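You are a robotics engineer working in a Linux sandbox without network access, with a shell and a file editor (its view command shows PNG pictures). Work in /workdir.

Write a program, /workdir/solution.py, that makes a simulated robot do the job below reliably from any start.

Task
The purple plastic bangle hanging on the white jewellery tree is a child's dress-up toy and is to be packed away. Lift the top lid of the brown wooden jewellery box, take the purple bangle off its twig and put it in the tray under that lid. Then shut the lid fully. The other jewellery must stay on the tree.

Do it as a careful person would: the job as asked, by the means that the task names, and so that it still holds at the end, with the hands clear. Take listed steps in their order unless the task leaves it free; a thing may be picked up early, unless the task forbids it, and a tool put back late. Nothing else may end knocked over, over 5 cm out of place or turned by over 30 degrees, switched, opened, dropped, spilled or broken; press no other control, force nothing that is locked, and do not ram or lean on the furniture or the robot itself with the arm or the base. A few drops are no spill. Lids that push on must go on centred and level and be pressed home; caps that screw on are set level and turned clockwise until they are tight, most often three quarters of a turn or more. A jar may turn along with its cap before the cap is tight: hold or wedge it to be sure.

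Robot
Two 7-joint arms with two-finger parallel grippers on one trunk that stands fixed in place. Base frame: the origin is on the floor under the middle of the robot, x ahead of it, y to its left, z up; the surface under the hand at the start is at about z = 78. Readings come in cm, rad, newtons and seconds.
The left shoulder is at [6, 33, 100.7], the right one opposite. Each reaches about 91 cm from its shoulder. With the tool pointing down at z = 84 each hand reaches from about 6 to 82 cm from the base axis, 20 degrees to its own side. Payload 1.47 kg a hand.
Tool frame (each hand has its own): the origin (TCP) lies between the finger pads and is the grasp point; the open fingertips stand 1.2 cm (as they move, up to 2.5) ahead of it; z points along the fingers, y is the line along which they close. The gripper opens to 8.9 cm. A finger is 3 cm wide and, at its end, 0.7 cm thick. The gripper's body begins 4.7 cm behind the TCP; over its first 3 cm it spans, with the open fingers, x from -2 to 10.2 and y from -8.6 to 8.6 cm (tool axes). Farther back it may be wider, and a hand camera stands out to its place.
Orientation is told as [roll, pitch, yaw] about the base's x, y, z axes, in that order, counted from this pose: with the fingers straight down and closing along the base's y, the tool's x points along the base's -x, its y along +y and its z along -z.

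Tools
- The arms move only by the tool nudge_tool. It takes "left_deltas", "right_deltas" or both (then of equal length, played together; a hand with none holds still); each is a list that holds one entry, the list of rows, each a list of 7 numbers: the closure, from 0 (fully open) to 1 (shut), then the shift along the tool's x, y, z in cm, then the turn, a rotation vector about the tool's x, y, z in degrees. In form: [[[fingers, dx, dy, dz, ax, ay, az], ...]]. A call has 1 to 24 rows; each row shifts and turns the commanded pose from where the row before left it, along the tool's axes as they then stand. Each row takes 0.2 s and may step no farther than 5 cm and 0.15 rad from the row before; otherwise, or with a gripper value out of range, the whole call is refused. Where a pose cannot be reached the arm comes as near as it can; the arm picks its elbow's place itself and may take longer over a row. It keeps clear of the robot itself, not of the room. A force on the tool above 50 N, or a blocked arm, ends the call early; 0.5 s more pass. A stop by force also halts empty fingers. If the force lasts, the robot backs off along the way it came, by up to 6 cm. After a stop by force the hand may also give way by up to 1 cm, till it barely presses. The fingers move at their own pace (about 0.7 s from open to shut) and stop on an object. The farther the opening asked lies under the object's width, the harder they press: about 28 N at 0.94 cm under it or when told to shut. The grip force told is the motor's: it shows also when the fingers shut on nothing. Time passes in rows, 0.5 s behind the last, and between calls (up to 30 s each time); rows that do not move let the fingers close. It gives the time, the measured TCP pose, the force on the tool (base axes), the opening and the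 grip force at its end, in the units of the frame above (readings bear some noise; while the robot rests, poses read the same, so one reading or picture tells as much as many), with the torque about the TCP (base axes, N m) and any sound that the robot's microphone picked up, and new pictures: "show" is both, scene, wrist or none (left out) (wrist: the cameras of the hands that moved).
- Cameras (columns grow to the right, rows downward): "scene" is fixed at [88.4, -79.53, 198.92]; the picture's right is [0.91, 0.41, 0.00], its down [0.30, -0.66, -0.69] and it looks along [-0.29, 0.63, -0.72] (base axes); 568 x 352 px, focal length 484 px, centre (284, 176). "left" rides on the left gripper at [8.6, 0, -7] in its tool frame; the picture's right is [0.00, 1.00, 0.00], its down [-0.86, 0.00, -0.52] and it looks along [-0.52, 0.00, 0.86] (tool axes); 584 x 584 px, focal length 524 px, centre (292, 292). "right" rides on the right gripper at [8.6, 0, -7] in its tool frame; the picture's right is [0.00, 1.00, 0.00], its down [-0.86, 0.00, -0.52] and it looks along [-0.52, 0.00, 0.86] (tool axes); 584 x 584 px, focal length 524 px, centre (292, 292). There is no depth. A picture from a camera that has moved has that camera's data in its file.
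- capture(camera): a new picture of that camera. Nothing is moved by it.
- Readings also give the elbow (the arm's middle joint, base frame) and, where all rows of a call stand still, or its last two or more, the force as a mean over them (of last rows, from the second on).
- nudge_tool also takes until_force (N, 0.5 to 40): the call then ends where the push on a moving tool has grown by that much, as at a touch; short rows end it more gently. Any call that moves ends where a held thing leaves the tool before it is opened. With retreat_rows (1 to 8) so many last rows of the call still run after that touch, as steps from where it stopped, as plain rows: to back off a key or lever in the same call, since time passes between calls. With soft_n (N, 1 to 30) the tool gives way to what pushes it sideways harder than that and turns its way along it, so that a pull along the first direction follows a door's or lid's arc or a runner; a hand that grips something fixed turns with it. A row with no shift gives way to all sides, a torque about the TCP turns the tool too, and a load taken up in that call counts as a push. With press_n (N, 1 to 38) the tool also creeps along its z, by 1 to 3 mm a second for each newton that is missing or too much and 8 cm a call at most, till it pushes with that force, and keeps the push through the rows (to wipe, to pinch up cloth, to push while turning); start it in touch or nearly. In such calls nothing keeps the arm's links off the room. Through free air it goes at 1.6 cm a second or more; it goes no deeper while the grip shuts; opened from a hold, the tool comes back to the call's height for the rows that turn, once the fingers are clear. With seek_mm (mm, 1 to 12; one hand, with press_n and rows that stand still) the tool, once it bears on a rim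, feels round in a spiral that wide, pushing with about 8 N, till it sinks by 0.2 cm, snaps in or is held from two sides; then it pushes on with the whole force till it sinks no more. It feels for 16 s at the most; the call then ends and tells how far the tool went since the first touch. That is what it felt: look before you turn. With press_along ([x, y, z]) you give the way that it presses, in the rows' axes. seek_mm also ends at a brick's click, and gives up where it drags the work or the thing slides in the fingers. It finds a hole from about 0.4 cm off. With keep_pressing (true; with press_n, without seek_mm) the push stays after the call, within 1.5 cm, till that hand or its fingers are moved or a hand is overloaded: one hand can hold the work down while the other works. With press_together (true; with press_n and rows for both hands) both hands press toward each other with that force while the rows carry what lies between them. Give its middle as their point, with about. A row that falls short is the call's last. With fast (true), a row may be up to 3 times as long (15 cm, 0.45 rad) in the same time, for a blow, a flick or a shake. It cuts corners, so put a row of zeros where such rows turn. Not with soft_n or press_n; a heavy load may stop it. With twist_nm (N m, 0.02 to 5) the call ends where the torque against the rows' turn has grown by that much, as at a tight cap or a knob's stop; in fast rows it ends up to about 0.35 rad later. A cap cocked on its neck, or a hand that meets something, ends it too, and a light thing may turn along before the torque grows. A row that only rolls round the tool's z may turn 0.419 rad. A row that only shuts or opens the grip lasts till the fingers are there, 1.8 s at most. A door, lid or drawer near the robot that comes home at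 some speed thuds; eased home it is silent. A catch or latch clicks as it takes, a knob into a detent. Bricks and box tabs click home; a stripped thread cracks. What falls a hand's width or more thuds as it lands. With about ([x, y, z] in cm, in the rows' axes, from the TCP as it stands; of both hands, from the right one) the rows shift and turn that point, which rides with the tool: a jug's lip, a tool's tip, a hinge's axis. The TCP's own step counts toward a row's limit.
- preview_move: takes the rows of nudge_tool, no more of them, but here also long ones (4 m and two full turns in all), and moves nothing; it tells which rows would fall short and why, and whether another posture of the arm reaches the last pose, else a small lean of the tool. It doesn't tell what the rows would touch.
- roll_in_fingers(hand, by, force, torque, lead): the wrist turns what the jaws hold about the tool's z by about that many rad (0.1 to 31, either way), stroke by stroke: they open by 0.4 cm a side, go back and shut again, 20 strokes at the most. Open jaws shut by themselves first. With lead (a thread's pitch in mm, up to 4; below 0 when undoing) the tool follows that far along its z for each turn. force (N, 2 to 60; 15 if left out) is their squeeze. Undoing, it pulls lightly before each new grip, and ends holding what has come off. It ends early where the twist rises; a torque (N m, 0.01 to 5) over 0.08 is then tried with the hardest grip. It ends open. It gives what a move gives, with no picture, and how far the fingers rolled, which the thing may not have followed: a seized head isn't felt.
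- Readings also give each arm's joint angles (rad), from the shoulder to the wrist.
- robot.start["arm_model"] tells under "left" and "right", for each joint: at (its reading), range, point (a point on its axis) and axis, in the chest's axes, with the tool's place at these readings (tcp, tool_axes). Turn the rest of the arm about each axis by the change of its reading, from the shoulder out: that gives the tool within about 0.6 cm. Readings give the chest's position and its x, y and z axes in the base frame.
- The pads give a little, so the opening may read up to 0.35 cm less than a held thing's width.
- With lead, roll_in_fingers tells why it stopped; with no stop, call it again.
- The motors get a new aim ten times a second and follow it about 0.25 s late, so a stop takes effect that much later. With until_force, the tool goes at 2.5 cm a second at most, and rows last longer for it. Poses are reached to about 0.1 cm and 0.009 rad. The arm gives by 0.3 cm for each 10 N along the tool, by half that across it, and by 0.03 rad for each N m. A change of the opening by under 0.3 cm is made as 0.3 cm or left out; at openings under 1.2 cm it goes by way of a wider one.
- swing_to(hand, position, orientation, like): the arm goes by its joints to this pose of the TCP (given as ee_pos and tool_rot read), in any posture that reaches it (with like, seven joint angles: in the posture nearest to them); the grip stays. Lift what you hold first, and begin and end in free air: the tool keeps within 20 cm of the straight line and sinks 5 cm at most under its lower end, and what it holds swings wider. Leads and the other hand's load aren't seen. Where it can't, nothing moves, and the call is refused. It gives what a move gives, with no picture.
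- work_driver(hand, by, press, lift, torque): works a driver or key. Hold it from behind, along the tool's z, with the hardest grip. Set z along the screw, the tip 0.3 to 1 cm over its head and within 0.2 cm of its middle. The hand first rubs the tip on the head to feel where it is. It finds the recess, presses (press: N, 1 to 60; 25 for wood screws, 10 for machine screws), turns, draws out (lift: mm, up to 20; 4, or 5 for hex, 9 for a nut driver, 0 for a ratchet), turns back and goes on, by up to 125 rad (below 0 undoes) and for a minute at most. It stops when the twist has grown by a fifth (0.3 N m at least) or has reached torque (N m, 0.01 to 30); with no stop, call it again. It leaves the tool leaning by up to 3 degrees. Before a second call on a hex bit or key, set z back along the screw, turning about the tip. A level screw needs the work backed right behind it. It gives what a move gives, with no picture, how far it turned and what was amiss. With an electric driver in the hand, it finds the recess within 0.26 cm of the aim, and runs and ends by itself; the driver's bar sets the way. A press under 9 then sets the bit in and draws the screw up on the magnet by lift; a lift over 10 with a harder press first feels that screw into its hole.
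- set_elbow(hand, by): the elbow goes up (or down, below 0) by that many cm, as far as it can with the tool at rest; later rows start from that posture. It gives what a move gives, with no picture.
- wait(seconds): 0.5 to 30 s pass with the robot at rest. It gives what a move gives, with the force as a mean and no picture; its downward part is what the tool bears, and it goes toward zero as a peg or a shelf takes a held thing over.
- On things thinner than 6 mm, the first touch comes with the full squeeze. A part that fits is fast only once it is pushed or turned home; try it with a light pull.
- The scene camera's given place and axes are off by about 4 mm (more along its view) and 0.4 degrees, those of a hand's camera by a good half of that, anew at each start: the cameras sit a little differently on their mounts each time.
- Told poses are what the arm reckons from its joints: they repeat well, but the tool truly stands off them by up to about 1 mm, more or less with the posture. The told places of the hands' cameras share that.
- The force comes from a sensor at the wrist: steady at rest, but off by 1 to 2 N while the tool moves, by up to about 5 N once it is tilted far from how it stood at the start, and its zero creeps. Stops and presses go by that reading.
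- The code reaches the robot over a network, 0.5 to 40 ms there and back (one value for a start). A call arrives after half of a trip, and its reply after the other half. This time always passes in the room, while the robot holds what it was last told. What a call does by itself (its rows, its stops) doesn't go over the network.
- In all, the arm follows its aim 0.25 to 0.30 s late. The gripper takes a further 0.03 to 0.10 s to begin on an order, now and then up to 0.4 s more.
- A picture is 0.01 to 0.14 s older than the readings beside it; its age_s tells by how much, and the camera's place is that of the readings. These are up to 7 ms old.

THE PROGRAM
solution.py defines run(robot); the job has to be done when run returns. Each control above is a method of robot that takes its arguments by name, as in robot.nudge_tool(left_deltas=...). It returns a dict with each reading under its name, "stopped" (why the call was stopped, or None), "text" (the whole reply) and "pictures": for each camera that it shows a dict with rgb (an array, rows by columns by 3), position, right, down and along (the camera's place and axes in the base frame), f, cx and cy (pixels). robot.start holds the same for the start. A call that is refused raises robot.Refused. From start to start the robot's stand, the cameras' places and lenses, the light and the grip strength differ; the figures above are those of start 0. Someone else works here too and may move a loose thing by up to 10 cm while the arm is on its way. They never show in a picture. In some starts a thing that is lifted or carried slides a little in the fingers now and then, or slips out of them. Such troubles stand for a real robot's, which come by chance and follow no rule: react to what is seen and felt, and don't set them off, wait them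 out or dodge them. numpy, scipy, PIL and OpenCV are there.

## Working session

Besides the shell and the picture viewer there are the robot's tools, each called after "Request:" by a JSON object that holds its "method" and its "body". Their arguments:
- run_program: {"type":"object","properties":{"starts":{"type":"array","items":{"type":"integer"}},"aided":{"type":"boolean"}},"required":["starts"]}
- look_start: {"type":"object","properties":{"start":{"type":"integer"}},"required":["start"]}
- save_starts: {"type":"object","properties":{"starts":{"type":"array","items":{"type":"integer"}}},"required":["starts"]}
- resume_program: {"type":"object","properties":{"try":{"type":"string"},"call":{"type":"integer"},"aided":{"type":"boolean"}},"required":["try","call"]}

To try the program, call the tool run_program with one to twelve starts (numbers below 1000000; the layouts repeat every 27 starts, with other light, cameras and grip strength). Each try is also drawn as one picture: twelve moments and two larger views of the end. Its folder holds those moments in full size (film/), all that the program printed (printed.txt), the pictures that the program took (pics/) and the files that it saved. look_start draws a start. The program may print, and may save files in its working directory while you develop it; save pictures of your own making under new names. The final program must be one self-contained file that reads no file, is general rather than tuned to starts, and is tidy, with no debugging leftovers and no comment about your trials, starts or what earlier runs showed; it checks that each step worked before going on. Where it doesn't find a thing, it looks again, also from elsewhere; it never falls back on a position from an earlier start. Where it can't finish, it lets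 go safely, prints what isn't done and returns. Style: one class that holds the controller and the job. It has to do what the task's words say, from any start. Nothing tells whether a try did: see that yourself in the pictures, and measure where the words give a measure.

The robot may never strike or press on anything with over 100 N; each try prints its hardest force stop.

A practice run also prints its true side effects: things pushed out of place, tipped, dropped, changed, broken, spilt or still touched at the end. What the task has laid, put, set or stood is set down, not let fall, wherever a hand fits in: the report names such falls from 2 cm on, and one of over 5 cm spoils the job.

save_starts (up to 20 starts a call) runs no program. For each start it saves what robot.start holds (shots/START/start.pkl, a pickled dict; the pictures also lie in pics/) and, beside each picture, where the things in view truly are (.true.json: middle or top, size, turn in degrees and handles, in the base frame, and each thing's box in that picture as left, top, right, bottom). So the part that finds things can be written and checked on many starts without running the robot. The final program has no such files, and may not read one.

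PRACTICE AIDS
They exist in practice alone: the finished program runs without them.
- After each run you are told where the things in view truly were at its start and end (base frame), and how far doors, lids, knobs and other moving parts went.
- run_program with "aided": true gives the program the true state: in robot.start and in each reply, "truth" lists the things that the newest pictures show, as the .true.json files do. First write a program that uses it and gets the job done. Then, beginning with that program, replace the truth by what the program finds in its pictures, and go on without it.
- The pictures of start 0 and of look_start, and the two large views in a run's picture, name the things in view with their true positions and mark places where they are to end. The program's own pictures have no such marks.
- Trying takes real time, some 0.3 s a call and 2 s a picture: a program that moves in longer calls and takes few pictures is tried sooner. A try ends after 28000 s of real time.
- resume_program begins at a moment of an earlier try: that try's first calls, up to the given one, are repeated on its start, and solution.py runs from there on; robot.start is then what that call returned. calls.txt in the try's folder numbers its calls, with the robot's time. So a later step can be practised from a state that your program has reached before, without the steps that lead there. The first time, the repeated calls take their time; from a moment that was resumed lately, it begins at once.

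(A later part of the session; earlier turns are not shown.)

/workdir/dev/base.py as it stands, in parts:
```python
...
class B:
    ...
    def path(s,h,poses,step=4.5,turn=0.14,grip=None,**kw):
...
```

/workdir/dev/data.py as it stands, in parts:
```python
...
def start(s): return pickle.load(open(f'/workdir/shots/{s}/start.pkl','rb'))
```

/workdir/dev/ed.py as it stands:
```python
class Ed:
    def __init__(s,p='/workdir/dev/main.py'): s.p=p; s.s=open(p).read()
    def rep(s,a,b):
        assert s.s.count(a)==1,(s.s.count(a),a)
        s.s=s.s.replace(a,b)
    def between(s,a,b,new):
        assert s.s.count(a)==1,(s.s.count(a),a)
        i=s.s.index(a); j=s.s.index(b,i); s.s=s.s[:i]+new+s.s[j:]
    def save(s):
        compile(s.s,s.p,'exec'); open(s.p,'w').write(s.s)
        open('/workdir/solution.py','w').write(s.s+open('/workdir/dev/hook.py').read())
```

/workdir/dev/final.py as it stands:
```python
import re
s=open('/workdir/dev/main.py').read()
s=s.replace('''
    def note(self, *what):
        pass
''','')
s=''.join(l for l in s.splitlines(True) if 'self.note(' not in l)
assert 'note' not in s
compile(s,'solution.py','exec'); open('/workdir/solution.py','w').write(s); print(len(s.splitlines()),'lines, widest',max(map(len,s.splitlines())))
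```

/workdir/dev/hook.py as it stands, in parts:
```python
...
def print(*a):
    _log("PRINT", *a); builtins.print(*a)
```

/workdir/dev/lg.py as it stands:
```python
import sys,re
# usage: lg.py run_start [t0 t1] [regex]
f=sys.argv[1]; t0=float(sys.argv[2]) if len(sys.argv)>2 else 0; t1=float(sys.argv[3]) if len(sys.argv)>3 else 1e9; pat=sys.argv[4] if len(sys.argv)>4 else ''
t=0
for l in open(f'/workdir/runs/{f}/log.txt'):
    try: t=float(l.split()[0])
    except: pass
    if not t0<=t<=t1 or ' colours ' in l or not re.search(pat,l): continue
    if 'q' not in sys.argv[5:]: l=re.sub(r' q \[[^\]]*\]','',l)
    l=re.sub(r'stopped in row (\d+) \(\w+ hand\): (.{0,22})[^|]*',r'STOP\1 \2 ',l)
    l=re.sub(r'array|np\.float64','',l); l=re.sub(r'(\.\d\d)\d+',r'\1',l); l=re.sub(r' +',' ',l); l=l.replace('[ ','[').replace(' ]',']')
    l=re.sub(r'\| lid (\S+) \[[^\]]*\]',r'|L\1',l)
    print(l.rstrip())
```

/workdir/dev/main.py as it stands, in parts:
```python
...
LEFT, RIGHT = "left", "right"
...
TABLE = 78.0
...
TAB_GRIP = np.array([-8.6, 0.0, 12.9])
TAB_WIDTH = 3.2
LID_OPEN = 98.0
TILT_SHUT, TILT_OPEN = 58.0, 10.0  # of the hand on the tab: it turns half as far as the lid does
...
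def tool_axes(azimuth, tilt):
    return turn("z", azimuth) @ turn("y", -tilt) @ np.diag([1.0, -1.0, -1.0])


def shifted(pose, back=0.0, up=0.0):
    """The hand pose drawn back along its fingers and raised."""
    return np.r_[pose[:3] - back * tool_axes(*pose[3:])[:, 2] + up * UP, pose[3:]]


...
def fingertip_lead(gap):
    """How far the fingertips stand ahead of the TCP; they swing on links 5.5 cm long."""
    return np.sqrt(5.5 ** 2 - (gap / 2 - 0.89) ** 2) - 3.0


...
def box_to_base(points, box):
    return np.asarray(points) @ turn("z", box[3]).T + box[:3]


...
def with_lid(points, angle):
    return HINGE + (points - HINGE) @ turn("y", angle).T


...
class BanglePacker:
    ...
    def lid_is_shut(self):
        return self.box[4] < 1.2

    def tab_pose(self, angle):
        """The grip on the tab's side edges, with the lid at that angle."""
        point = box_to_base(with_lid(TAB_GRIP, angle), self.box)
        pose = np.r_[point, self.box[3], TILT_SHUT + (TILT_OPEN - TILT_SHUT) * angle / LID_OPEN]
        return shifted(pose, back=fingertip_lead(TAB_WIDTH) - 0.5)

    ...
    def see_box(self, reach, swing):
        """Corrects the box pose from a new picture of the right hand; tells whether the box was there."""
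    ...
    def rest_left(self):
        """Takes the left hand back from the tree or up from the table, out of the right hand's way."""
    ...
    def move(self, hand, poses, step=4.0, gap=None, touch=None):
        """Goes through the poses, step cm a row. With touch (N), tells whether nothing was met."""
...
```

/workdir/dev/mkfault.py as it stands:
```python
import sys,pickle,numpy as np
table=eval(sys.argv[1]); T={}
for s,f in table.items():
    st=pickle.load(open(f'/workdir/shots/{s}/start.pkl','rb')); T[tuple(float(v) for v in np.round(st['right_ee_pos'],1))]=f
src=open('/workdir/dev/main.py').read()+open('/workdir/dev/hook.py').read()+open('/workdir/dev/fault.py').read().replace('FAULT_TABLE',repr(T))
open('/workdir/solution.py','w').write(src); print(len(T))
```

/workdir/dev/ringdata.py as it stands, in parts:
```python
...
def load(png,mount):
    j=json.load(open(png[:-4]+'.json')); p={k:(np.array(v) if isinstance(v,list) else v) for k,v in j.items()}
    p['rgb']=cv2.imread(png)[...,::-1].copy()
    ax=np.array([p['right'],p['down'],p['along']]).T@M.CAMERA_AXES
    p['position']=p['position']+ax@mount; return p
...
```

```bash
cd /workdir; python3 dev/final.py; python3 dev/lg.py 013_start2 0 200 'right|box' q | head -70; python3 -c "
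import pickle,numpy as np
st=pickle.load(open('shots/0/start.pkl','rb'))
for k,v in st['arm_model']['right'].items(): print(k,np.round(v,2).tolist())
"
```

```text
863 lines, widest 118
0.0 box [43.88 -14.11 77.77 -0.1 0.01] 0.90
9.3 move right [33.46 -14.1 116.51 -0.1 35.] err [0. -0.84 0.88 19.78 -4.] F [-0.2, -0.3, -0.8] gap 8.88 q [0.37 -0.9 0.18 2.34 0.05 1.16 0.17] |L-0.0 B [82.4 11.7 109.] 1 [0.35 -43.18 2.77]
10.4 move right [33.46 -14.1 116.51 -0.1 35.] err [0.03 0.01 0.03 0.07 0.18] F [-0.6, -0.1, -0.8] gap 8.88 q [0.2 -0.94 0.39 2.36 0.02 1.13 0.52] |L-0.0 B [82.4 11.7 109.] 1 [0.37 -43.19 2.77]
10.4 box [44.04 -14.01 77.85 -0.16 0.44] 0.97
13.9 move right [28.29 -13.97 95.38 -0.16 57.78] err [-0.11 -0.14 -0.01 -0.17 -0.08] F [-0.2, -0.1, -0.8] gap 5.01 q [1.41 -0.96 -0.05 3.06 -1.18 1.18 1.96] |L-0.0 B [82.4 11.7 109.] 1 [0.36 -43.18 2.76]
13.9 box [43.95 -14.03 77.85 0.03 0.23] 0.90
15.4 move right [31.58 -14.04 93.18 0.03 57.89] err [0.05 0.04 0.02 -0.01 -0.07] F [-0.3, -0.2, -1.0] gap 5.01 q [1.28 -0.83 -0.18 3.06 -1.43 1.01 2.05] |L-0.0 B [82.4 11.7 109.] 1 [0.36 -43.18 2.86]
17.3 move right [33.7 -14.04 91.85 0.03 57.89] err [-0.02 -0.01 -0.03 0.1 0.04] F [-0.5, -0.1, -1.1] gap 5.01 q [1.23 -0.72 -0.26 3.03 -1.58 0.93 2.14] |L-0.0 B [82.4 11.7 109.] 1 [0.36 -43.17 2.86]
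18.5 grip right 2.2 gap 3.21 F [1.0, 1.0, -1.0] |L0.0 B [82.4 11.7 109.] 1 [0.37 -43.18 2.76]
22.3 move right [33.85 -22.26 91.78 -9.97 58.] err [0.02 1.39 0.13 2.06 -0.02] F [-0.3, 4.8, -1.0] gap 3.24 q [1.29 -1.05 -0.45 3.17 -1.58 1.2 1.98] |L0.4 B [82.4 11.7 109.] 1 [0.38 -43.18 2.85]
23.9 grip right 5.0 gap 5.01 F [-0.4, -0.1, -0.8] |L-0.0 B [82.4 11.7 109.] 1 [0.37 -43.18 2.85]
25.2 move right [28.41 -20.12 95.34 -7.8 57.98] err [0.13 -0.11 0.04 -0.97 -0.] F [-0.2, -0.1, -1.0] gap 5.01 q [2.03 -1.39 -0.5 3.13 -1.35 1.97 2.07] |L-0.0 B [82.4 11.7 109.] 1 [0.37 -43.18 2.86]
26.8 move right [28.54 -20.23 113. -8.77 40.] err [-0.02 0.03 0.05 -0.18 -0.58] F [0.1, -0.4, -1.0] gap 5.01 q [2.13 -1.24 -0.31 2.45 -1.03 2.15 1.75] |L-0.0 B [82.4 11.7 109.] 1 [0.37 -43.18 2.76]
27.9 move right [33.54 -14.04 116.59 0.03 35.] err [0.06 0.06 -0.01 -0.3 0.29] F [0.0, -0.4, -0.9] gap 8.88 q [2.25 -1.13 -0.49 2.22 -1.15 2.04 1.55] |L-0.0 B [82.4 11.7 109.] 1 [0.37 -43.17 2.77]
27.9 box [44.71 -16.03 77.85 -4.5 -0.41] 0.48
27.9 box [44.26 -21.73 77.85 -4.35 0.1] 0.91
29.5 move right [33.88 -20.94 116.59 -4.35 35.] err [-0.06 -0.11 -0.02 0.36 0.41] F [-0.4, -0.6, -0.6] gap 8.88 q [2.14 -1.28 -0.38 2.29 -1.14 2.14 1.51] |L-0.0 B [82.4 11.7 109.] 1 [0.37 -43.18 2.85]
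29.5 box [44.28 -21.87 77.86 -4.33 0.56] 0.92
31.7 move right [28.59 -20.68 95.43 -4.33 57.73] err [0.12 0.03 0.7 -0.22 -1.12] F [-0.7, -0.1, -1.2] gap 5.01 q [2.16 -1.68 -0.53 3.16 -1.44 2.18 1.9] |L-0.0 B [82.4 11.7 109.] 1 [0.37 -43.19 2.86]
31.7 box [44.18 -21.84 77.87 -4.02 0.23] 0.95
32.8 move right [31.84 -20.97 93.2 -4.02 57.89] err [-2.84 0.36 2.73 -0.53 -1.4] F [-0.2, -0.2, -1.2] gap 5.01 q [2.4 -1.84 -0.63 3.16 -1.57 2.47 1.91] |L-0.0 B [82.4 11.7 109.] 1 [0.37 -43.19 2.86]
PRINT Trying to open the lid: the right hand does not reach [32. -21. 93.]
34.4 move right [29. -20.61 113. -4.55 40.] err [-0.08 0.04 0.07 0.09 -0.01] F [-0.5, -0.1, -1.0] gap 5.01 q [2.52 -1.41 -0.3 2.44 -1.13 2.46 1.85] |L-0.0 B [82.4 11.7 109.] 1 [0.39 -43.19 2.76]
35.3 move right [33.79 -21.11 116.61 -4.02 35.] err [0.04 -0.04 -0.05 0.04 -0.28] F [-0.8, 0.1, -1.0] gap 8.88 q [2.54 -1.42 -0.34 2.25 -1.25 2.5 1.66] |L-0.0 B [82.4 11.7 109.] 1 [0.38 -43.19 2.85]
35.3 box [44.28 -21.77 77.87 -4.28 0.36] 0.90
37.6 move right [28.58 -20.59 95.38 -4.28 57.82] err [0.15 0.09 0.53 -0.29 -0.24] F [-0.4, -0.3, -0.9] gap 5.01 q [2.39 -1.8 -0.62 3.17 -1.55 2.44 1.94] |L-0.0 B [82.4 11.7 109.] 1 [0.38 -43.19 2.86]
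37.6 box [44.19 -21.8 77.88 -4.01 0.23] 0.95
38.7 move right [31.85 -20.93 93.22 -4.01 57.89] err [-2.83 0.52 2.58 -0.69 -0.59] F [-0.8, -0.3, -1.0] gap 5.01 q [2.38 -1.8 -0.64 3.16 -1.57 2.44 1.93] |L-0.0 B [82.4 11.7 109.] 1 [0.37 -43.19 2.76]
PRINT Trying to open the lid: the right hand does not reach [32. -21. 93.]
40.3 move right [29.02 -20.41 113. -4.7 40.] err [-0.06 -0.03 0.08 0.1 -0.18] F [-0.4, -0.2, -0.6] gap 5.01 q [2.49 -1.4 -0.3 2.44 -1.12 2.44 1.84] |L-0.0 B [82.4 11.7 109.] 1 [0.38 -43.2 2.76]
41.4 move right [33.8 -21.07 116.62 -4.01 35.] err [0.08 -0.05 -0.04 -0.18 0.18] F [-0.5, 0.1, -0.3] gap 8.88 q [2.5 -1.41 -0.34 2.25 -1.25 2.47 1.64] |L-0.0 B [82.4 11.7 109.] 1 [0.39 -43.18 2.85]
41.4 box [44.25 -21.81 77.89 -4.19 0.53] 0.87
43.6 move right [28.55 -20.66 95.46 -4.19 57.74] err [-0.07 0.06 0.47 -0.23 -0.84] F [-0.6, 0.1, -1.3] gap 5.01 q [2.46 -1.85 -0.62 3.16 -1.55 2.52 1.95] |L-0.0 B [82.4 11.7 109.] 1 [0.35 -43.18 2.85]
43.6 box [44.27 -21.83 77.95 -4.06 -0.47] 0.91
44.7 move right [31.91 -20.95 93.06 -4.06 58.23] err [-3.25 0.42 2.76 -0.44 -1.33] F [-0.4, 0.1, -0.8] gap 5.01 q [2.45 -1.85 -0.64 3.16 -1.57 2.52 1.94] |L-0.0 B [82.4 11.7 109.] 1 [0.39 -43.19 2.85]
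PRINT Trying to open the lid: the right hand does not reach [32. -21. 93.]
46.3 move right [28.66 -20.53 113. -4.51 40.] err [0. 0.04 0.09 -0.14 -0.12] F [0.1, 0.1, -1.0] gap 5.01 q [2.58 -1.42 -0.29 2.44 -1.12 2.51 1.89] |L-0.0 B [82.4 11.7 109.] 1 [0.38 -43.19 2.76]
47.2 move right [33.88 -21.09 116.69 -4.06 35.] err [0. -0.02 -0.08 0.34 -0.11] F [-0.6, 0.4, -0.7] gap 8.88 q [2.59 -1.43 -0.33 2.24 -1.27 2.55 1.67] |L-0.0 B [82.4 11.7 109.] 1 [0.39 -43.19 2.85]
47.2 box [44.33 -21.75 77.95 -4.21 -0.06] 0.94
49.5 move right [28.6 -20.59 95.31 -4.21 58.03] err [0.21 0.02 0.79 -0.46 -0.62] F [-0.3, -0.4, -0.7] gap 5.01 q [2.43 -1.84 -0.62 3.16 -1.57 2.5 1.94] |L-0.0 B [82.4 11.7 109.] 1 [0.35 -43.18 2.86]
49.5 box [44.17 -21.81 77.89 -3.98 0.2] 0.88
50.5 move right [31.83 -20.95 93.21 -3.98 57.9] err [-2.77 0.52 2.72 -0.77 -0.49] F [-0.6, -0.3, -0.8] gap 5.01 q [2.35 -1.78 -0.63 3.16 -1.56 2.4 1.93] |L-0.0 B [82.4 11.7 109.] 1 [0.39 -43.2 2.76]
PRINT Trying to open the lid: the right hand does not reach [32. -21. 93.]
52.1 move right [29.06 -20.43 113. -4.75 40.] err [0.03 -0.09 0.09 0.2 -0.24] F [-0.2, 0.0, -0.7] gap 5.01 q [2.53 -1.42 -0.3 2.44 -1.13 2.47 1.85] |L-0.0 B [82.4 11.7 109.] 1 [0.38 -43.19 2.76]
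53.0 move right [33.78 -21.08 116.63 -3.98 35.] err [0.06 0.02 -0.04 -0.01 0.01] F [-0.1, -0.2, -0.6] gap 8.88 q [2.54 -1.42 -0.34 2.25 -1.26 2.51 1.66] |L-0.0 B [82.4 11.7 109.] 1 [0.38 -43.19 2.85]
53.0 box [44.31 -21.79 77.89 -4.33 0.43] 0.91
55.3 move right [28.6 -20.6 95.42 -4.33 57.79] err [-0.05 0.09 0.49 -0.27 -0.38] F [-0.4, 0.1, -0.7] gap 5.01 q [2.45 -1.84 -0.63 3.16 -1.56 2.51 1.96] |L-0.0 B [82.4 11.7 109.] 1 [0.36 -43.18 2.85]
55.3 box [44.15 -21.81 77.88 -4. 0.2] 0.95
56.4 move right [31.81 -20.95 93.21 -4. 57.9] err [-2.93 0.52 2.53 -0.99 -0.78] F [-0.5, 0.4, -1.0] gap 5.01 q [2.38 -1.8 -0.64 3.16 -1.56 2.43 1.95] |L-0.0 B [82.4 11.7 109.] 1 [0.37 -43.19 2.85]
PRINT Trying to open the lid: the right hand does not reach [32. -21. 93.]
57.9 move right [28.88 -20.43 113. -4.98 40.] err [-0.04 0.03 0.02 0.19 -0.01] F [-0.3, -0.4, -0.3] gap 5.01 q [2.56 -1.42 -0.3 2.44 -1.13 2.49 1.88] |L-0.0 B [82.4 11.7 109.] 1 [0.38 -43.19 2.76]
at [1.23, -0.36, -0.49, 1.56, -0.17, 1.9, -2.44]
range [[-3.05, 3.05], [-2.02, 2.06], [-3.05, 3.05], [-0.05, 3.16], [-3.05, 3.05], [-1.66, 3.11], [-3.05, 3.05]]
point [[6.0, -33.0, 0.0], [6.0, -33.0, 0.0], [2.6, -42.62, 27.47], [6.39, -39.36, 29.08], [30.08, -20.87, 47.25], [30.08, -20.87, 47.25], [35.83, -15.92, 37.54]]
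axis [[0.0, 0.0, 1.0], [-0.94, 0.33, 0.0], [-0.12, -0.33, 0.94], [-0.68, 0.71, 0.16], [0.72, 0.62, 0.32], [-0.65, 0.76, 0.0], [-0.0, 0.0, -1.0]]Traceback (most recent call last):
  File "<string>", line 4, in <module>
    for k,v in st['arm_model']['right'].items(): print(k,np.round(v,2).tolist())
                                                         ~~~~~~~~^^^^^
    return _wrapfunc(a, 'round', decimals=decimals, out=out)
    return _wrapit(obj, method, *args, **kwds)
    result = getattr(arr, method)(*args, **kwds)
numpy._core._exceptions._UFuncOutputCastingError: Cannot cast ufunc 'multiply' output from dtype('float64') to dtype('bool') with casting rule 'same_kind'
```

```bash
cd /workdir; cp dev/main.py dev/main_v1.py; cat dev/hook.py; cat dev/stats.py; cd dev; python3 - <<'E'
from ed import Ed
e=Ed()
e.rep('''TILT_SHUT, TILT_OPEN = 58.0, 10.0  # of the hand on the tab: it turns half as far as the lid does
''','''TILT_SHUT, TILT_OPEN = 35.0, 0.0  # of the hand on the tab, which turns between the fingers as the lid swings
''')
e.between('''    def tab_pose(self, angle):''','''        self.move(RIGHT, [shifted(pose, back=2.5)], step=2.0)''','''    def tab_pose(self, angle):
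        """The grip on the tab's side edges with the fingertips' far corners, the lid at that angle."""
        tilt = TILT_SHUT + (TILT_OPEN - TILT_SHUT) * angle / LID_OPEN
        corner = tool_axes(self.box[3], tilt) @ (0.85, 0.0, fingertip_lead(TAB_WIDTH) - 0.5)
        return np.r_[box_to_base(with_lid(TAB_GRIP, angle), self.box) - corner, self.box[3], tilt]

    def look_at_tab(self):
        view = shifted(self.tab_pose(self.box[4]) + (0, 0, 0, 0, 10), back=5.0, up=7.0)
        self.move(RIGHT, [view], gap=TAB_WIDTH + 1.8)
        if not self.see_box(reach=2.0, swing=4.0):
            raise RuntimeError("the tab is not where it was seen")

    def grip_tab(self):
        self.rest_left()
        for _ in range(4):
            aimed = self.tab_pose(self.box[4])
            self.look_at_tab()
            pose = self.tab_pose(self.box[4])
            if np.linalg.norm(pose[:3] - aimed[:3]) < 0.8:
                break
        else:
            raise RuntimeError("the box does not stay in place")
''')
e.rep('''            if not self.see_box(reach=2.0, swing=4.0) or not self.lid_is_shut():
''','''            self.look_at_tab()
            if not self.lid_is_shut():
''')
e.rep('''            self.move(RIGHT, [np.r_[pose[:2], TABLE + 35, pose[3], min(pose[4], 40.0)]])''','''            self.move(RIGHT, [np.r_[pose[:2], TABLE + 35, pose[3:]]])''')
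e.save()
E
cd ..; python3 dev/mkfault.py "{2:('drag',0.0,-9.0,-10.0), 5:('drag',-6.0,-6.0,-6.0)}"; python3 - <<'E'
import json
for s in range(0,9):
    d=json.load(open(f'/workdir/shots/{s}/pics/000_scene.true.json')) if __import__('os').path.exists(f'/workdir/shots/{s}/pics/000_scene.true.json') else None
    print(s, str(d)[:0] if d is None else [ (t.get('name'), t.get('middle') or t.get('top')) for t in (d if isinstance(d,list) else d.get('things',[])) if 'box' in str(t.get('name'))][:1])
E
ls shots/0
```

```text
# ---- development hook
import builtins, pickle
np.set_printoptions(precision=2, suppress=True, linewidth=250)
def _log(*a):
    with open("log.txt", "a") as f: builtins.print(*a, file=f)
def _truth(self):
    T = {t["name"]: t for t in self.reading.get("truth") or []}
    out = []
    if "jewellery box lid" in T: out += ["| lid", T["jewellery box lid"]["now"], T["jewellery box lid"]["pivot"]]
    if "purple bangle" in T:
        c = np.array(T["purple bangle"]["centre"]); out += ["B", c, T["purple bangle"]["tilt"], (c - self.pose(LEFT)[:3]) @ self.axes(LEFT)]
    return out
def _note(self, kind, *what):
    r = self.reading
    if kind == "move":
        h, goal = what; e = self.pose(h) - goal; e[3] = wrap(e[3])
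        _log(r["clock"], "move", h, goal, "err", e, "F", r[h + "_contact_force"], "gap", r[h + "_finger_gap"], "q", np.array(r[h + "_joint angles"]), (r["stopped"] or "")[:70], r.get("heard") or "", *_truth(self))
    elif kind == "grip":
        _log(r["clock"], "grip", *what, "gap", r[what[0] + "_finger_gap"], "F", r[what[0] + "_contact_force"], r.get("heard") or "", *_truth(self))
    else:
        _log(r["clock"], kind, *what)
BanglePacker.note = _note
def print(*a):
    _log("PRINT", *a); builtins.print(*a)
import sys,glob,re,numpy as np
def nums(s): return [float(x) for x in re.findall(r'-?\d+\.?\d*(?:e-?\d+)?',s)]
for d in sorted(glob.glob('/workdir/runs/'+sys.argv[1])):
    L=open(d+'/log.txt').read().split('\n')
    last=lambda k:[round(nums(l)[-1],2) for l in L if f' {k} ' in l and 'PRINT' not in l]
    held=[nums(l.split(' B ')[1])[-3:] for l in L if ' B [' in l and ' left ' in l and re.search(r'gap 7\.[0-3]',l)]
    held=np.array(held) if held else np.zeros((1,3))
    F=[np.linalg.norm(nums(l.split(' F ')[1])[:3]) for l in L if ' F [' in l and ' right ' in l]
    print(d.split('/')[-1],'mount',last('mount'),'box',min(last('box')),len(last('box')),'col',min(last('colours')),'ring',last('ring'),'held',held[0],held[-1],'F%.0f'%max(F),'thud'*sum('thud' in l for l in L), 'shut %.2f'%nums([l for l in L if ' box ' in l][-1])[5])
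2
0 [('jewellery box lid', None)]
1 [('jewellery box lid', None)]
2 [('jewellery box lid', None)]
3 [('jewellery box lid', None)]
4 [('jewellery box lid', None)]
5 [('jewellery box lid', None)]
6 [('jewellery box lid', None)]
7 [('jewellery box lid', None)]
8 [('jewellery box lid', None)]
pics
start.pkl
```

Request:
{"method": "run_program", "body": {"starts": [0,1,8,2,5], "aided": true}}

```text
start 0: the program ran to its end; ended at 110 s after 59 calls; force stops 0; side effects: none; picture: runs/014_start0/film.png
truly, at the start (base frame, cm): jewellery box lid middle [44.0, -9.0, 90.9], turned to -0.0 degrees (shut 0.0, open 98.0); purple bangle middle [82.4, 16.7, 109.0], turned -113.0 degrees; top tray of the jewellery box top [44.0, -9.0, 87.4], turned -90.0 degrees; upper drawer of the jewellery box middle [42.0, -9.0, 84.1], slid to 0.0 (shut 0.0, open 10.0); jewellery box middle [44.0, -9.0, 84.2], turned -90.0 degrees; lower drawer of the jewellery box middle [42.0, -9.0, 79.9], slid to 0.0 (shut 0.0, open 10.0)
truly, at the end (base frame, cm): jewellery box lid middle [43.6, -8.9, 90.9], turned to -0.0 degrees (shut 0.0, open 98.0); purple bangle middle [42.7, -8.6, 88.0], turned 89.0 degrees; top tray of the jewellery box top [43.6, -8.9, 87.4], turned -90.0 degrees; upper drawer of the jewellery box middle [41.7, -8.8, 84.1], slid to 0.0 (shut 0.0, open 10.0); jewellery box middle [43.6, -8.9, 84.2], turned -90.0 degrees; lower drawer of the jewellery box middle [41.7, -8.8, 79.9], slid to 0.0 (shut 0.0, open 10.0); twig offcut middle [56.5, 29.4, 78.2], turned -82.0 degrees; pencil middle [60.0, 15.0, 78.4], turned -82.0 degrees; twig offcut middle [60.9, 38.6, 78.2], turned -60.0 degrees; twig offcut middle [65.8, 32.4, 78.4], turned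 -140.0 degrees
truly, parts that move: jewellery box lid turns from 0 (shut) to 98 (open) degrees: -0 at the start, -0 to 98 on the way, -0 at the end; upper drawer of the jewellery box slides from 0 (shut) to 100 (open) mm: 0 at the start, 0 to 0 on the way, 0 at the end; lower drawer of the jewellery box slides from 0 (shut) to 100 (open) mm: 0 at the start, 0 to 0 on the way, 0 at the end
Done: the bangle lies in the tray and the lid is shut.

start 1: the program ran to its end; ended at 115 s after 59 calls; force stops 0; side effects: none; picture: runs/014_start1/film.png
truly, at the start (base frame, cm): jewellery box lid middle [49.0, -14.0, 90.9], turned to -0.0 degrees (shut 0.0, open 98.0); purple bangle middle [87.4, 11.7, 109.0], turned -113.0 degrees; top tray of the jewellery box top [49.0, -14.0, 87.4], turned -90.0 degrees
truly, at the end (base frame, cm): jewellery box lid middle [48.9, -13.5, 90.9], turned to -0.0 degrees (shut 0.0, open 98.0); purple bangle middle [48.3, -13.4, 88.0], turned 90.0 degrees; top tray of the jewellery box top [48.9, -13.5, 87.4], turned -89.0 degrees; upper drawer of the jewellery box middle [46.9, -13.5, 84.1], slid to 0.0 (shut 0.0, open 10.0); jewellery box middle [48.9, -13.5, 84.2], turned -89.0 degrees; lower drawer of the jewellery box middle [46.9, -13.5, 79.9], slid to 0.0 (shut 0.0, open 10.0); twig offcut middle [61.5, 24.4, 78.2], turned -82.0 degrees; twig offcut middle [65.9, 33.6, 78.2], turned -60.0 degrees; pencil middle [65.0, 10.0, 78.4], turned -82.0 degrees; twig offcut middle [70.8, 27.4, 78.4], turned -140.0 degrees
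truly, parts that move: jewellery box lid turns from 0 (shut) to 98 (open) degrees: -0 at the start, -0 to 98 on the way, -0 at the end; upper drawer of the jewellery box slides from 0 (shut) to 100 (open) mm: 0 at the start, 0 to 0 on the way, 0 at the end; lower drawer of the jewellery box slides from 0 (shut) to 100 (open) mm: 0 at the start, 0 to 0 on the way, 0 at the end
Done: the bangle lies in the tray and the lid is shut.

start 8: the program ran to its end; ended at 113 s after 59 calls; force stops 0; side effects: none; picture: runs/014_start8/film.png
truly, at the start (base frame, cm): jewellery box lid middle [44.0, -14.0, 90.9], turned to -0.0 degrees (shut 0.0, open 98.0); purple bangle middle [82.4, 11.7, 109.0], turned -113.0 degrees; top tray of the jewellery box top [44.0, -14.0, 87.4], turned -90.0 degrees; upper drawer of the jewellery box middle [42.0, -14.0, 84.1], slid to 0.0 (shut 0.0, open 10.0); jewellery box middle [44.0, -14.0, 84.2], turned -90.0 degrees
truly, at the end (base frame, cm): jewellery box lid middle [43.9, -14.2, 90.9], turned to -0.0 degrees (shut 0.0, open 98.0); purple bangle middle [43.0, -14.2, 88.0], turned 88.0 degrees; top tray of the jewellery box top [43.9, -14.2, 87.4], turned -92.0 degrees; upper drawer of the jewellery box middle [42.0, -14.1, 84.1], slid to 0.0 (shut 0.0, open 10.0); jewellery box middle [43.9, -14.2, 84.2], turned -92.0 degrees; lower drawer of the jewellery box middle [42.0, -14.1, 79.9], slid to 0.0 (shut 0.0, open 10.0); twig offcut middle [56.5, 24.4, 78.2], turned -82.0 degrees; twig offcut middle [60.9, 33.6, 78.2], turned -60.0 degrees; twig offcut middle [65.8, 27.4, 78.4], turned -140.0 degrees; pencil middle [60.0, 10.0, 78.4], turned -82.0 degrees
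truly, parts that move: jewellery box lid turns from 0 (shut) to 98 (open) degrees: -0 at the start, -0 to 98 on the way, -0 at the end; upper drawer of the jewellery box slides from 0 (shut) to 100 (open) mm: 0 at the start, 0 to 0 on the way, 0 at the end; lower drawer of the jewellery box slides from 0 (shut) to 100 (open) mm: 0 at the start, 0 to 0 on the way, 0 at the end
Done: the bangle lies in the tray and the lid is shut.

start 2: the program ran to its end; ended at 129 s after 72 calls; force stops 0; side effects: jewellery box was pushed out of place; picture: runs/014_start2/film.png
truly, at the start (base frame, cm): jewellery box lid middle [44.0, -14.0, 90.9], turned to -0.0 degrees (shut 0.0, open 98.0); purple bangle middle [82.4, 11.7, 109.0], turned -113.0 degrees; top tray of the jewellery box top [44.0, -14.0, 87.4], turned -90.0 degrees; upper drawer of the jewellery box middle [42.0, -14.0, 84.1], slid to 0.0 (shut 0.0, open 10.0); jewellery box middle [44.0, -14.0, 84.2], turned -90.0 degrees
truly, at the end (base frame, cm): jewellery box lid middle [44.0, -22.2, 90.9], turned to -0.0 degrees (shut 0.0, open 98.0); purple bangle middle [43.6, -19.2, 88.0], turned 83.0 degrees; top tray of the jewellery box top [44.0, -22.2, 87.4], turned -97.0 degrees; upper drawer of the jewellery box middle [42.1, -22.0, 84.1], slid to 0.0 (shut 0.0, open 10.0); jewellery box middle [44.0, -22.2, 84.2], turned -97.0 degrees; lower drawer of the jewellery box middle [42.1, -22.0, 79.9], slid to 0.0 (shut 0.0, open 10.0); twig offcut middle [56.5, 24.4, 78.2], turned -82.0 degrees; twig offcut middle [60.9, 33.6, 78.2], turned -60.0 degrees; pencil middle [60.0, 10.0, 78.4], turned -82.0 degrees
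truly, parts that move: jewellery box lid turns from 0 (shut) to 98 (open) degrees: -0 at the start, -0 to 98 on the way, -0 at the end; upper drawer of the jewellery box slides from 0 (shut) to 100 (open) mm: 0 at the start, 0 to 0 on the way, 0 at the end; lower drawer of the jewellery box slides from 0 (shut) to 100 (open) mm: 0 at the start, 0 to 0 on the way, 0 at the end
Done: the bangle lies in the tray and the lid is shut.

start 5: the program ran to its end; ended at 127 s after 72 calls; force stops 0; side effects: jewellery box was pushed out of place; picture: runs/014_start5/film.png
truly, at the start (base frame, cm): jewellery box lid middle [44.0, -14.0, 90.9], turned to -0.0 degrees (shut 0.0, open 98.0); purple bangle middle [82.4, 11.7, 109.0], turned -113.0 degrees; top tray of the jewellery box top [44.0, -14.0, 87.4], turned -90.0 degrees; upper drawer of the jewellery box middle [42.0, -14.0, 84.1], slid to 0.0 (shut 0.0, open 10.0); jewellery box middle [44.0, -14.0, 84.2], turned -90.0 degrees
truly, at the end (base frame, cm): jewellery box lid middle [38.2, -19.8, 90.9], turned to -0.0 degrees (shut 0.0, open 98.0); purple bangle middle [37.2, -19.7, 88.0], turned 84.0 degrees; top tray of the jewellery box top [38.2, -19.8, 87.4], turned -95.0 degrees; upper drawer of the jewellery box middle [36.3, -19.7, 84.1], slid to 0.0 (shut 0.0, open 10.0); jewellery box middle [38.2, -19.8, 84.2], turned -95.0 degrees; lower drawer of the jewellery box middle [36.3, -19.7, 79.9], slid to 0.0 (shut 0.0, open 10.0); twig offcut middle [56.5, 24.4, 78.2], turned -82.0 degrees; twig offcut middle [60.9, 33.6, 78.2], turned -60.0 degrees; twig offcut middle [65.8, 27.4, 78.4], turned -140.0 degrees; pencil middle [60.0, 10.0, 78.4], turned -82.0 degrees
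truly, parts that move: jewellery box lid turns from 0 (shut) to 98 (open) degrees: -0 at the start, -0 to 98 on the way, -0 at the end; upper drawer of the jewellery box slides from 0 (shut) to 100 (open) mm: 0 at the start, 0 to 0 on the way, 0 at the end; lower drawer of the jewellery box slides from 0 (shut) to 100 (open) mm: 0 at the start, 0 to 0 on the way, 0 at the end
Done: the bangle lies in the tray and the lid is shut.
```

```bash
cd /workdir; python3 dev/stats.py '014_*'; python3 dev/stats.py '012_start3[0-3]'; python3 dev/lg.py 014_start8 0 200 'right|box' q | cut -c1-190 | sed 's/ B \[.*//'
```

```text
014_start0 mount [0.91, 0.84] box 0.83 9 col 0.94 ring [0.79, 1.0, 0.97, 0.72, 1.0] held [ 0.   -0.02  0.92] [-0.03  0.04  0.95] F5  shut 0.17
014_start1 mount [0.88, 0.88] box 0.84 9 col 0.93 ring [0.89, 1.0, 0.98, 0.84, 0.99] held [0.08 0.01 0.85] [0.14 0.02 0.77] F8  shut -0.04
014_start2 mount [0.84, 0.94] box 0.0 13 col 0.98 ring [0.89, 1.0, 0.99, 0.78, 1.0] held [-0.04 -0.03  1.12] [-0.14  0.02 -0.04] F5  shut -0.29
014_start5 mount [0.94, 0.84] box 0.0 13 col 0.94 ring [0.82, 1.0, 0.99, 0.76, 1.0] held [ 0.06 -0.04  0.98] [0.07 0.04 0.96] F10  shut -0.06
014_start8 mount [0.81, 0.81] box 0.79 9 col 0.95 ring [0.77, 1.0, 0.99, 0.92, 1.0] held [0.   0.01 0.91] [0.09 0.03 0.99] F5 thud shut 0.03
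012_start30 mount [0.91, 0.81] box 0.84 9 col 0.91 ring [0.99, 1.0, 0.99, 0.87, 1.0] held [0.03 0.01 1.11] [0.01 0.   0.29] F8  shut 0.21
012_start31 mount [0.94, 0.91] box 0.87 9 col 0.95 ring [0.81, 1.0, 0.98, 0.87, 1.0] held [ 0.08 -0.13  1.04] [0.07 0.03 1.04] F4  shut 0.29
012_start32 mount [0.91, 0.88] box 0.86 9 col 0.95 ring [0.86, 1.0, 0.99, 0.78, 1.0] held [-0.04  0.    1.11] [-0.08  0.02  0.83] F6  shut 0.24
012_start33 mount [0.84, 0.91] box 0.78 9 col 0.92 ring [0.88, 1.0, 0.99, 0.72, 1.0] held [ 0.   -0.03  1.  ] [-0.01 -0.05  0.24] F4  shut 0.18
0.0 box [43.97 -13.89 77.93 -0.1 -0.01] 0.78
9.3 move right [33.55 -13.87 116.67 -0.1 35.] err [0.09 -0.48 1.07 20.02 -3.95] F [-0.4, -0.1, -0.1] gap 8.89 q [0.42 -0.87 0.16 2.32 0.02 1.15 0.2] |L-0.0
10.4 move right [33.55 -13.87 116.67 -0.1 35.] err [-0.01 -0.03 -0.02 0.21 -0.11] F [-0.6, 0.0, 0.2] gap 8.89 q [0.25 -0.91 0.37 2.35 -0.02 1.14 0.56] |L-0.0
10.4 box [43.98 -14.09 77.82 -0.27 0.39] 0.96
12.1 move right [30.04 -14.02 102.49 -0.27 44.86] err [-0.03 -0.01 -0.07 -0.21 0.06] F [-0.7, 0.1, 0.3] gap 4.99 q [0.39 -1.23 0.6 2.91 0.04 0.79 0.79] |L-0.0
12.1 box [44.04 -14.11 77.8 -0.21 0.04] 0.92
13.9 move right [32.19 -14.07 93.88 -0.21 34.98] err [-0.02 0. -0.03 0.06 0.14] F [-0.6, -0.1, -0.2] gap 4.99 q [0.32 -0.94 0.62 2.98 0.08 0.56 0.77] |L-0.0
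15.9 move right [33.62 -14.08 91.83 -0.21 34.98] err [0.06 0.06 0.06 0.11 -0.09] F [-0.6, 0.0, 0.1] gap 4.99 q [0.25 -0.83 0.65 2.99 0.07 0.42 0.78] |L-0.0
17.3 grip right 2.2 gap 3.19 F [-0.4, -0.3, 0.5] |L-0.0
21.7 move right [36.64 -14.09 100.71 -0.21 23.5] err [-0.08 0.04 0.01 0.17 -0.13] F [-3.7, 1.2, 1.0] gap 3.19 q [0.23 -0.72 0.4 2.62 0.06 0.85 0.55] |L32.7
26.1 move right [43.84 -14.11 106.76 -0.21 12.02] err [0. 0.07 -0.06 0.16 -0.04] F [-0.7, 5.2, -0.4] gap 3.19 q [0.14 -0.36 0.32 2.15 0.03 1.15 0.44] |L66.0
30.4 move right [53.1 -14.15 108.19 -0.21 0.54] err [0.01 -0.16 -0.18 -0.57 -0.13] F [-2.7, 2.2, -3.3] gap 3.19 q [0.1 0.1 0.3 1.61 -0.03 1.44 0.41] |L98.0
32.5 grip right 5.0 gap 4.95 F [-0.3, 0.0, 0.1] |L98.0
33.8 move right [53.09 -14.31 114.51 -0.78 0.29] err [0.05 -0.03 0.16 0.17 0.34] F [-0.2, 0.1, 0.0] gap 4.95 q [0.11 0.14 0.3 1.36 -0.05 1.64 0.42] |L98.0
37.6 move right [40.23 -35.48 119.89 -105.21 -28.] err [-0.1 0.02 -0.04 -0.14 -0.19] F [0.0, -0.1, -0.4] gap 8.84 q [-0.29 -0.4 -0.1 1.84 0.46 1.74 1.52] |L98.0
37.6 box [44.22 -14.12 77.99 -1.21 98.18] 0.85
66.0 move right [40.05 -35.42 120.08 -106.21 -28.] err [0.09 -0.02 0.02 0.19 0.27] F [-0.1, -0.2, -0.4] gap 8.84 q [-0.3 -0.41 -0.09 1.84 0.45 1.74 1.54] |L98.0
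66.0 box [44.23 -14.13 77.99 -1.2 98.08] 0.85
83.2 move right [40.06 -35.42 120.08 -106.2 -28.] err [0.02 -0.05 0. 0.28 -0.13] F [0.1, -0.1, -0.4] gap 8.84 q [-0.3 -0.41 -0.1 1.84 0.46 1.75 1.54] |L98.0
83.2 box [44.23 -14.12 77.99 -1.18 98.21] 0.84
84.4 move right [40.06 -35.42 120.08 -106.18 -28.] err [-0.05 0.03 0.02 -0.27 0.33] F [-0.1, -0.2, -0.3] gap 8.84 q [-0.3 -0.41 -0.09 1.85 0.45 1.74 1.55] |L98.0
84.4 box [44.25 -14.09 77.99 -1.2 98.19] 0.82
88.4 move right [52.93 -14.27 120.23 -1.2 9.93] err [0.03 0.1 0.04 0.28 -0.02] F [-0.4, 0.0, 0.3] gap 4.95 q [0.12 0.06 0.31 1.33 -0.09 1.59 0.44] |L98.0
88.4 box [44.2 -14.15 77.8 -1.18 98.14] 0.84
90.3 move right [53.74 -14.35 110.62 -1.18 -0.05] err [0.02 0. 0.06 -0.11 0.22] F [-0.2, 0.0, 0.2] gap 4.95 q [0.1 0.13 0.29 1.49 -0.04 1.52 0.42] |L98.0
92.3 move right [53.74 -14.35 108.12 -1.18 -0.05] err [-0.01 0.03 -0.07 -0.17 -0.06] F [-0.2, -0.1, 0.1] gap 4.95 q [0.11 0.13 0.29 1.57 -0.04 1.46 0.42] |L98.0
93.7 grip right 2.2 gap 3.19 F [-0.3, 0.2, 0.5] |L98.0
98.0 move right [44.56 -14.16 107. -1.18 11.28] err [0.02 -0.03 -0.13 0.04 -0.39] F [1.2, 1.8, 0.1] gap 3.19 q [0.14 -0.33 0.31 2.11 0.02 1.17 0.46] |L65.3
102.3 move right [37.23 -14.01 101.32 -1.18 22.6] err [0.08 -0.1 -0.02 -0.09 0.6] F [1.8, -1.0, 0.2] gap 3.19 q [0.22 -0.69 0.39 2.59 0.04 0.86 0.57] |L33.8
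106.6 move right [33.85 -13.94 92.7 -1.18 33.93] err [-0.02 0.03 0.14 -0.21 0.05] F [3.6, -1.2, 0.3] gap 3.19 q [0.25 -0.83 0.63 2.95 0.04 0.49 0.8] |L1.3
108.4 move right [33.76 -13.94 91.23 -1.18 35.71] err [0.05 0.02 1.23 -0.33 -1.51] F [-1.0, -0.1, 0.2] gap 3.19 q [0.25 -0.82 0.64 2.96 0.04 0.47 0.81] STOP6 the force on the tool |L-0.0
109.6 grip right 5.0 gap 4.95 F [-0.5, 0.2, 0.3] |L-0.0
110.9 move right [30.14 -13.83 97.84 -1.02 34.21] err [-0.07 -0.06 -0.02 0.04 -0.11] F [-0.6, 0.3, 0.1] gap 4.95 q [0.4 -1.06 0.54 2.91 0.08 0.78 0.77] |L-0.0
111.9 move right [30.25 -13.87 102.35 -1.18 45.] err [0.06 -0. -0.02 0.18 0.09] F [-0.8, 0.3, 0.1] gap 4.95 q [0.39 -1.21 0.6 2.91 0.02 0.78 0.81] |L-0.0
111.9 box [43.98 -14.29 77.83 -1.87 0.03] 0.90
113.4 move right [30.31 -13.87 113. -1. 45.09] err [0.02 0.03 0.04 0.14 0.12] F [-0.8, 0.1, 0.2] gap 4.95 q [0.31 -1.16 0.47 2.61 -0.04 0.99 0.68] |L-0.0
```

View /workdir/runs/014_start8/film.png

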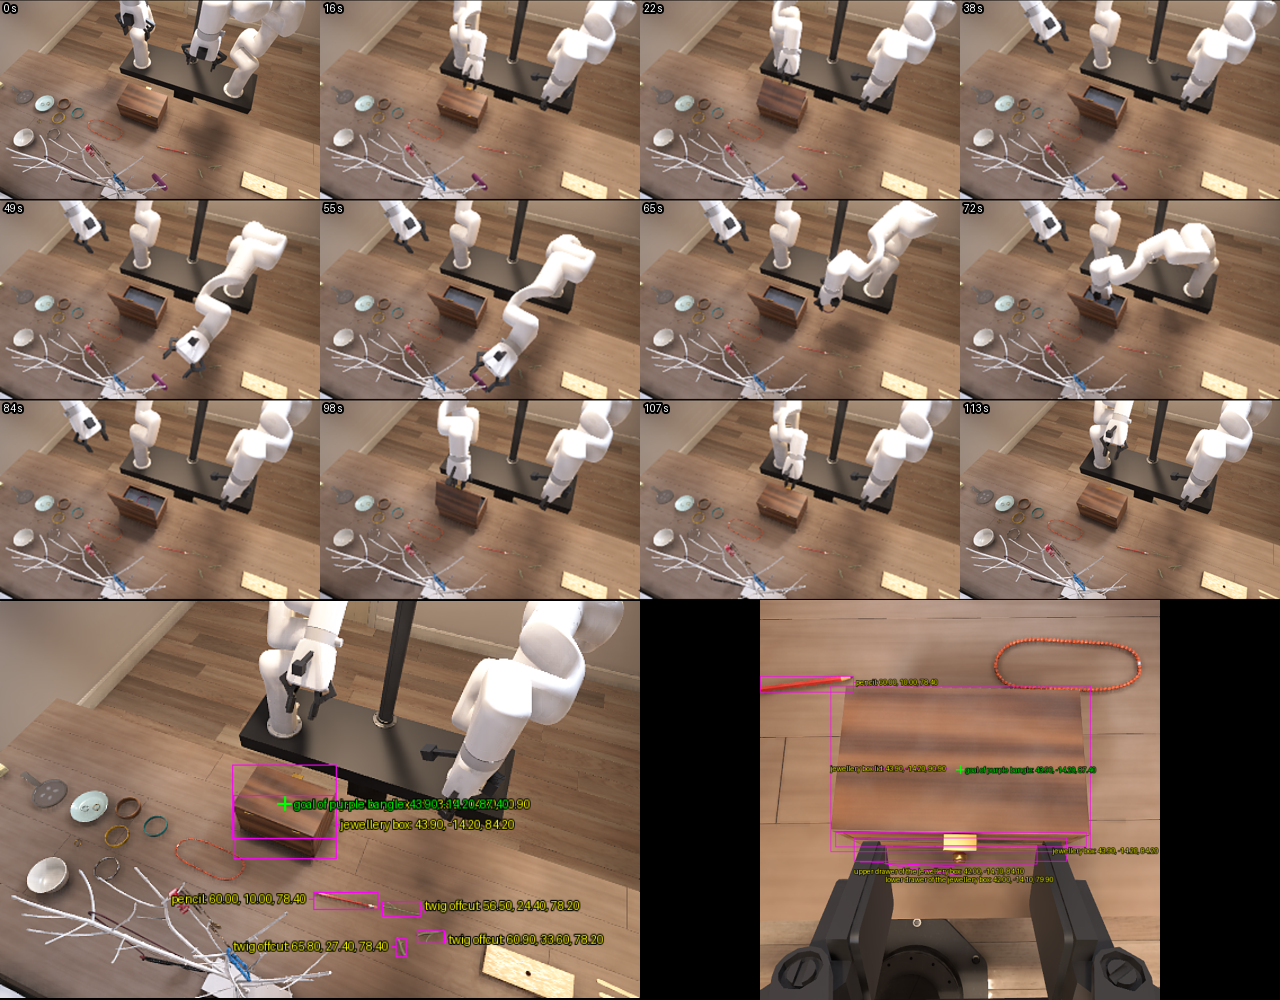

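```bash
cd /workdir; grep -n thud runs/014_start8/log.txt | cut -c1-330; grep -l thud runs/01[02]_*/log.txt; python3 dev/lg.py 014_start8 60 84 'left' | cut -c1-200; for s in 0 1 2 5; do python3 dev/lg.py 014_start$s 0 200 'right' | grep -E 'gap 3\.' | sed 's/ B \[.*//; s/.* err/err/' | awk '{printf "%s; ", $0} END {print ""}' | sed 's/err \[[^]]*\] //g; s/gap 3\.[0-9]* //g' | cut -c1-600; done
```

```text
70:108.4 move right [ 33.76 -13.94  91.23  -1.18  35.71] err [ 0.05  0.02  1.23 -0.33 -1.51] F [-1.0, -0.1, 0.2] gap 3.19 q [ 0.25 -0.82  0.64  2.96  0.04  0.47  0.81] stopped in row 6 (right hand): the force on the tool changed by as muc thud | lid -0.0 [51.5, -14.4, 90.4] B [ 43.  -14.2  88. ] 90 [ 38.39 -15.    23.8 ]
runs/010_start16/log.txt
runs/010_start19/log.txt
runs/010_start21/log.txt
60.1 move left [68.66 17.62 109.96 -23.28 90.] err [-0.07 -0.04 0.01 0.1 0.] F [0.1, -0.4, 0.1] gap 7.13 |L98.0 B [69.5 17.2 110.] 1 [0.03 -0.01 0.99]
65.2 move left [42.75 10.91 98.99 -140. 0.] err [0.06 0.05 0.05 -0.18 -0.34] F [-0.3, 0.0, 0.1] gap 7.13 |L98.0 B [42.8 10.9 98.1] 89 [0.05 -0.04 0.94]
68.8 move left [43.45 -14.2 98.19 -181.2 0.] err [0.09 -0.03 -0.05 0.23 0.11] F [-0.4, 0.0, -0.2] gap 7.13 |L98.0 B [43.5 -14.2 97.2] 89 [0.04 0.03 0.94]
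69.8 move left [43.45 -14.2 94.69 -181.2 0.] err [-0.04 0.01 0.07 0.23 -0.] F [0.0, 0.0, 0.1] gap 7.13 |L98.0 B [43.4 -14.2 93.8] 89 [0.01 -0.01 0.96]
72.2 move left [43.45 -14.2 90.39 -181.2 0.] err [-0.07 0. -0.1 -0.29 0.] F [-0.1, 0.0, -0.1] gap 7.13 |L98.0 B [43.3 -14.2 89.3] 89 [0.08 -0. 0.99]
74.6 move left [43.45 -14.2 88.29 -181.2 0.] err [-0.06 -0.03 1. -0.29 0.] F [0.2, -0.2, 0.6] gap 7.13 STOP10 the force on the tool |L98.0 B [43.3 -14.2 88.3] 89 [0.09 0.03 0.99]
75.8 grip left 8.43 gap 8.45 F [-0.1, 0.0, 0.2] |L98.0 B [43.3 -14.2 88.] 90 [0.1 0.03 1.28]
77.2 move left [43.45 -14.2 91.69 -181.2 0.] err [-0.04 0.01 0.03 0.23 -0.11] F [-0.2, -0.1, -0.2] gap 8.45 |L98.0 B [43.3 -14.2 88.] 90 [0.12 -0. 3.72]
78.3 move left [43.45 -14.2 98.19 -181.2 0.] err [0.04 0.08 -0.05 -0.29 0.4] F [0.0, -0.4, -0.1] gap 8.45 |L98.0 B [43.3 -14.2 88.] 90 [0.12 -0.04 10.14]
82.5 move left [42. 27. 112. -110. 0.] err [-0.16 -0.17 0.08 0.19 -0.4] F [-0.2, -0.2, 0.0] gap 8.45 |L98.0 B [43.3 -14.2 88.] 90 [38.27 -15.28 23.81]
17.4 grip right 2.2 F [0.4, -1.9, 0.7] |L-0.0; F [-3.6, -0.2, 0.9] |L32.3; F [-1.7, 1.3, 2.3] |L66.0; F [-2.0, 2.6, 0.0] |L98.0; 90.0 grip right 2.2 F [0.3, -1.0, 0.2] |L98.0; F [1.6, -2.8, 0.2] |L65.0; F [2.8, -2.0, 0.5] |L34.0; F [4.6, -1.8, 0.5] |L1.9; F [0.9, -0.4, 1.2] STOP9 the force on the tool |L-0.0; 
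17.5 grip right 2.2 F [-0.8, -5.6, 4.5] |L-0.0; F [-5.3, -4.8, 2.7] |L32.2; F [-0.9, -4.9, -0.3] |L65.6; F [-1.3, 0.7, -6.1] |L97.4; 94.8 grip right 2.2 F [0.1, -2.3, 0.5] |L97.9; F [0.3, -4.1, 0.5] |L64.5; F [3.2, -1.7, 0.9] |L33.1; F [1.9, 0.1, 1.1] |L1.1; F [-0.6, -1.3, 1.7] STOP7 the force on the tool |L-0.0; 
17.0 grip right 2.2 F [-0.1, -0.8, -0.7] |L-0.0; F [1.1, 4.0, -0.7] |L-0.0; 34.8 grip right 2.2 F [-0.3, 0.1, -0.6] |L-0.0; F [-4.5, 1.6, 1.0] |L32.9; F [-0.8, 3.5, 0.4] |L65.7; F [0.0, 3.3, 0.7] |L97.9; 108.8 grip right 2.2 F [0.2, -1.4, 0.3] |L98.0; F [-0.3, -4.2, -0.1] |L65.4; F [1.4, -2.2, -0.2] |L33.1; F [3.2, -2.5, -0.7] |L1.3; F [-0.3, -0.8, 0.0] STOP8 the force on the tool |L-0.0; 
17.1 grip right 2.2 F [-0.2, 0.5, -0.2] |L0.0; F [2.4, 3.0, -1.5] |L2.5; 34.7 grip right 2.2 F [-0.1, -0.1, 0.6] |L-0.0; F [-2.1, 3.2, 0.1] |L33.1; F [0.6, 2.8, -2.2] |L65.7; F [-1.4, -0.5, -9.4] |L98.0; 106.9 grip right 2.2 F [0.3, -0.9, 0.3] |L98.0; F [2.2, -1.5, 0.1] |L65.2; F [1.1, -1.9, 0.0] |L34.2; F [4.4, 0.8, -0.1] |L1.0; F [0.2, -0.1, 0.4] STOP7 the force on the tool |L-0.0; 
```

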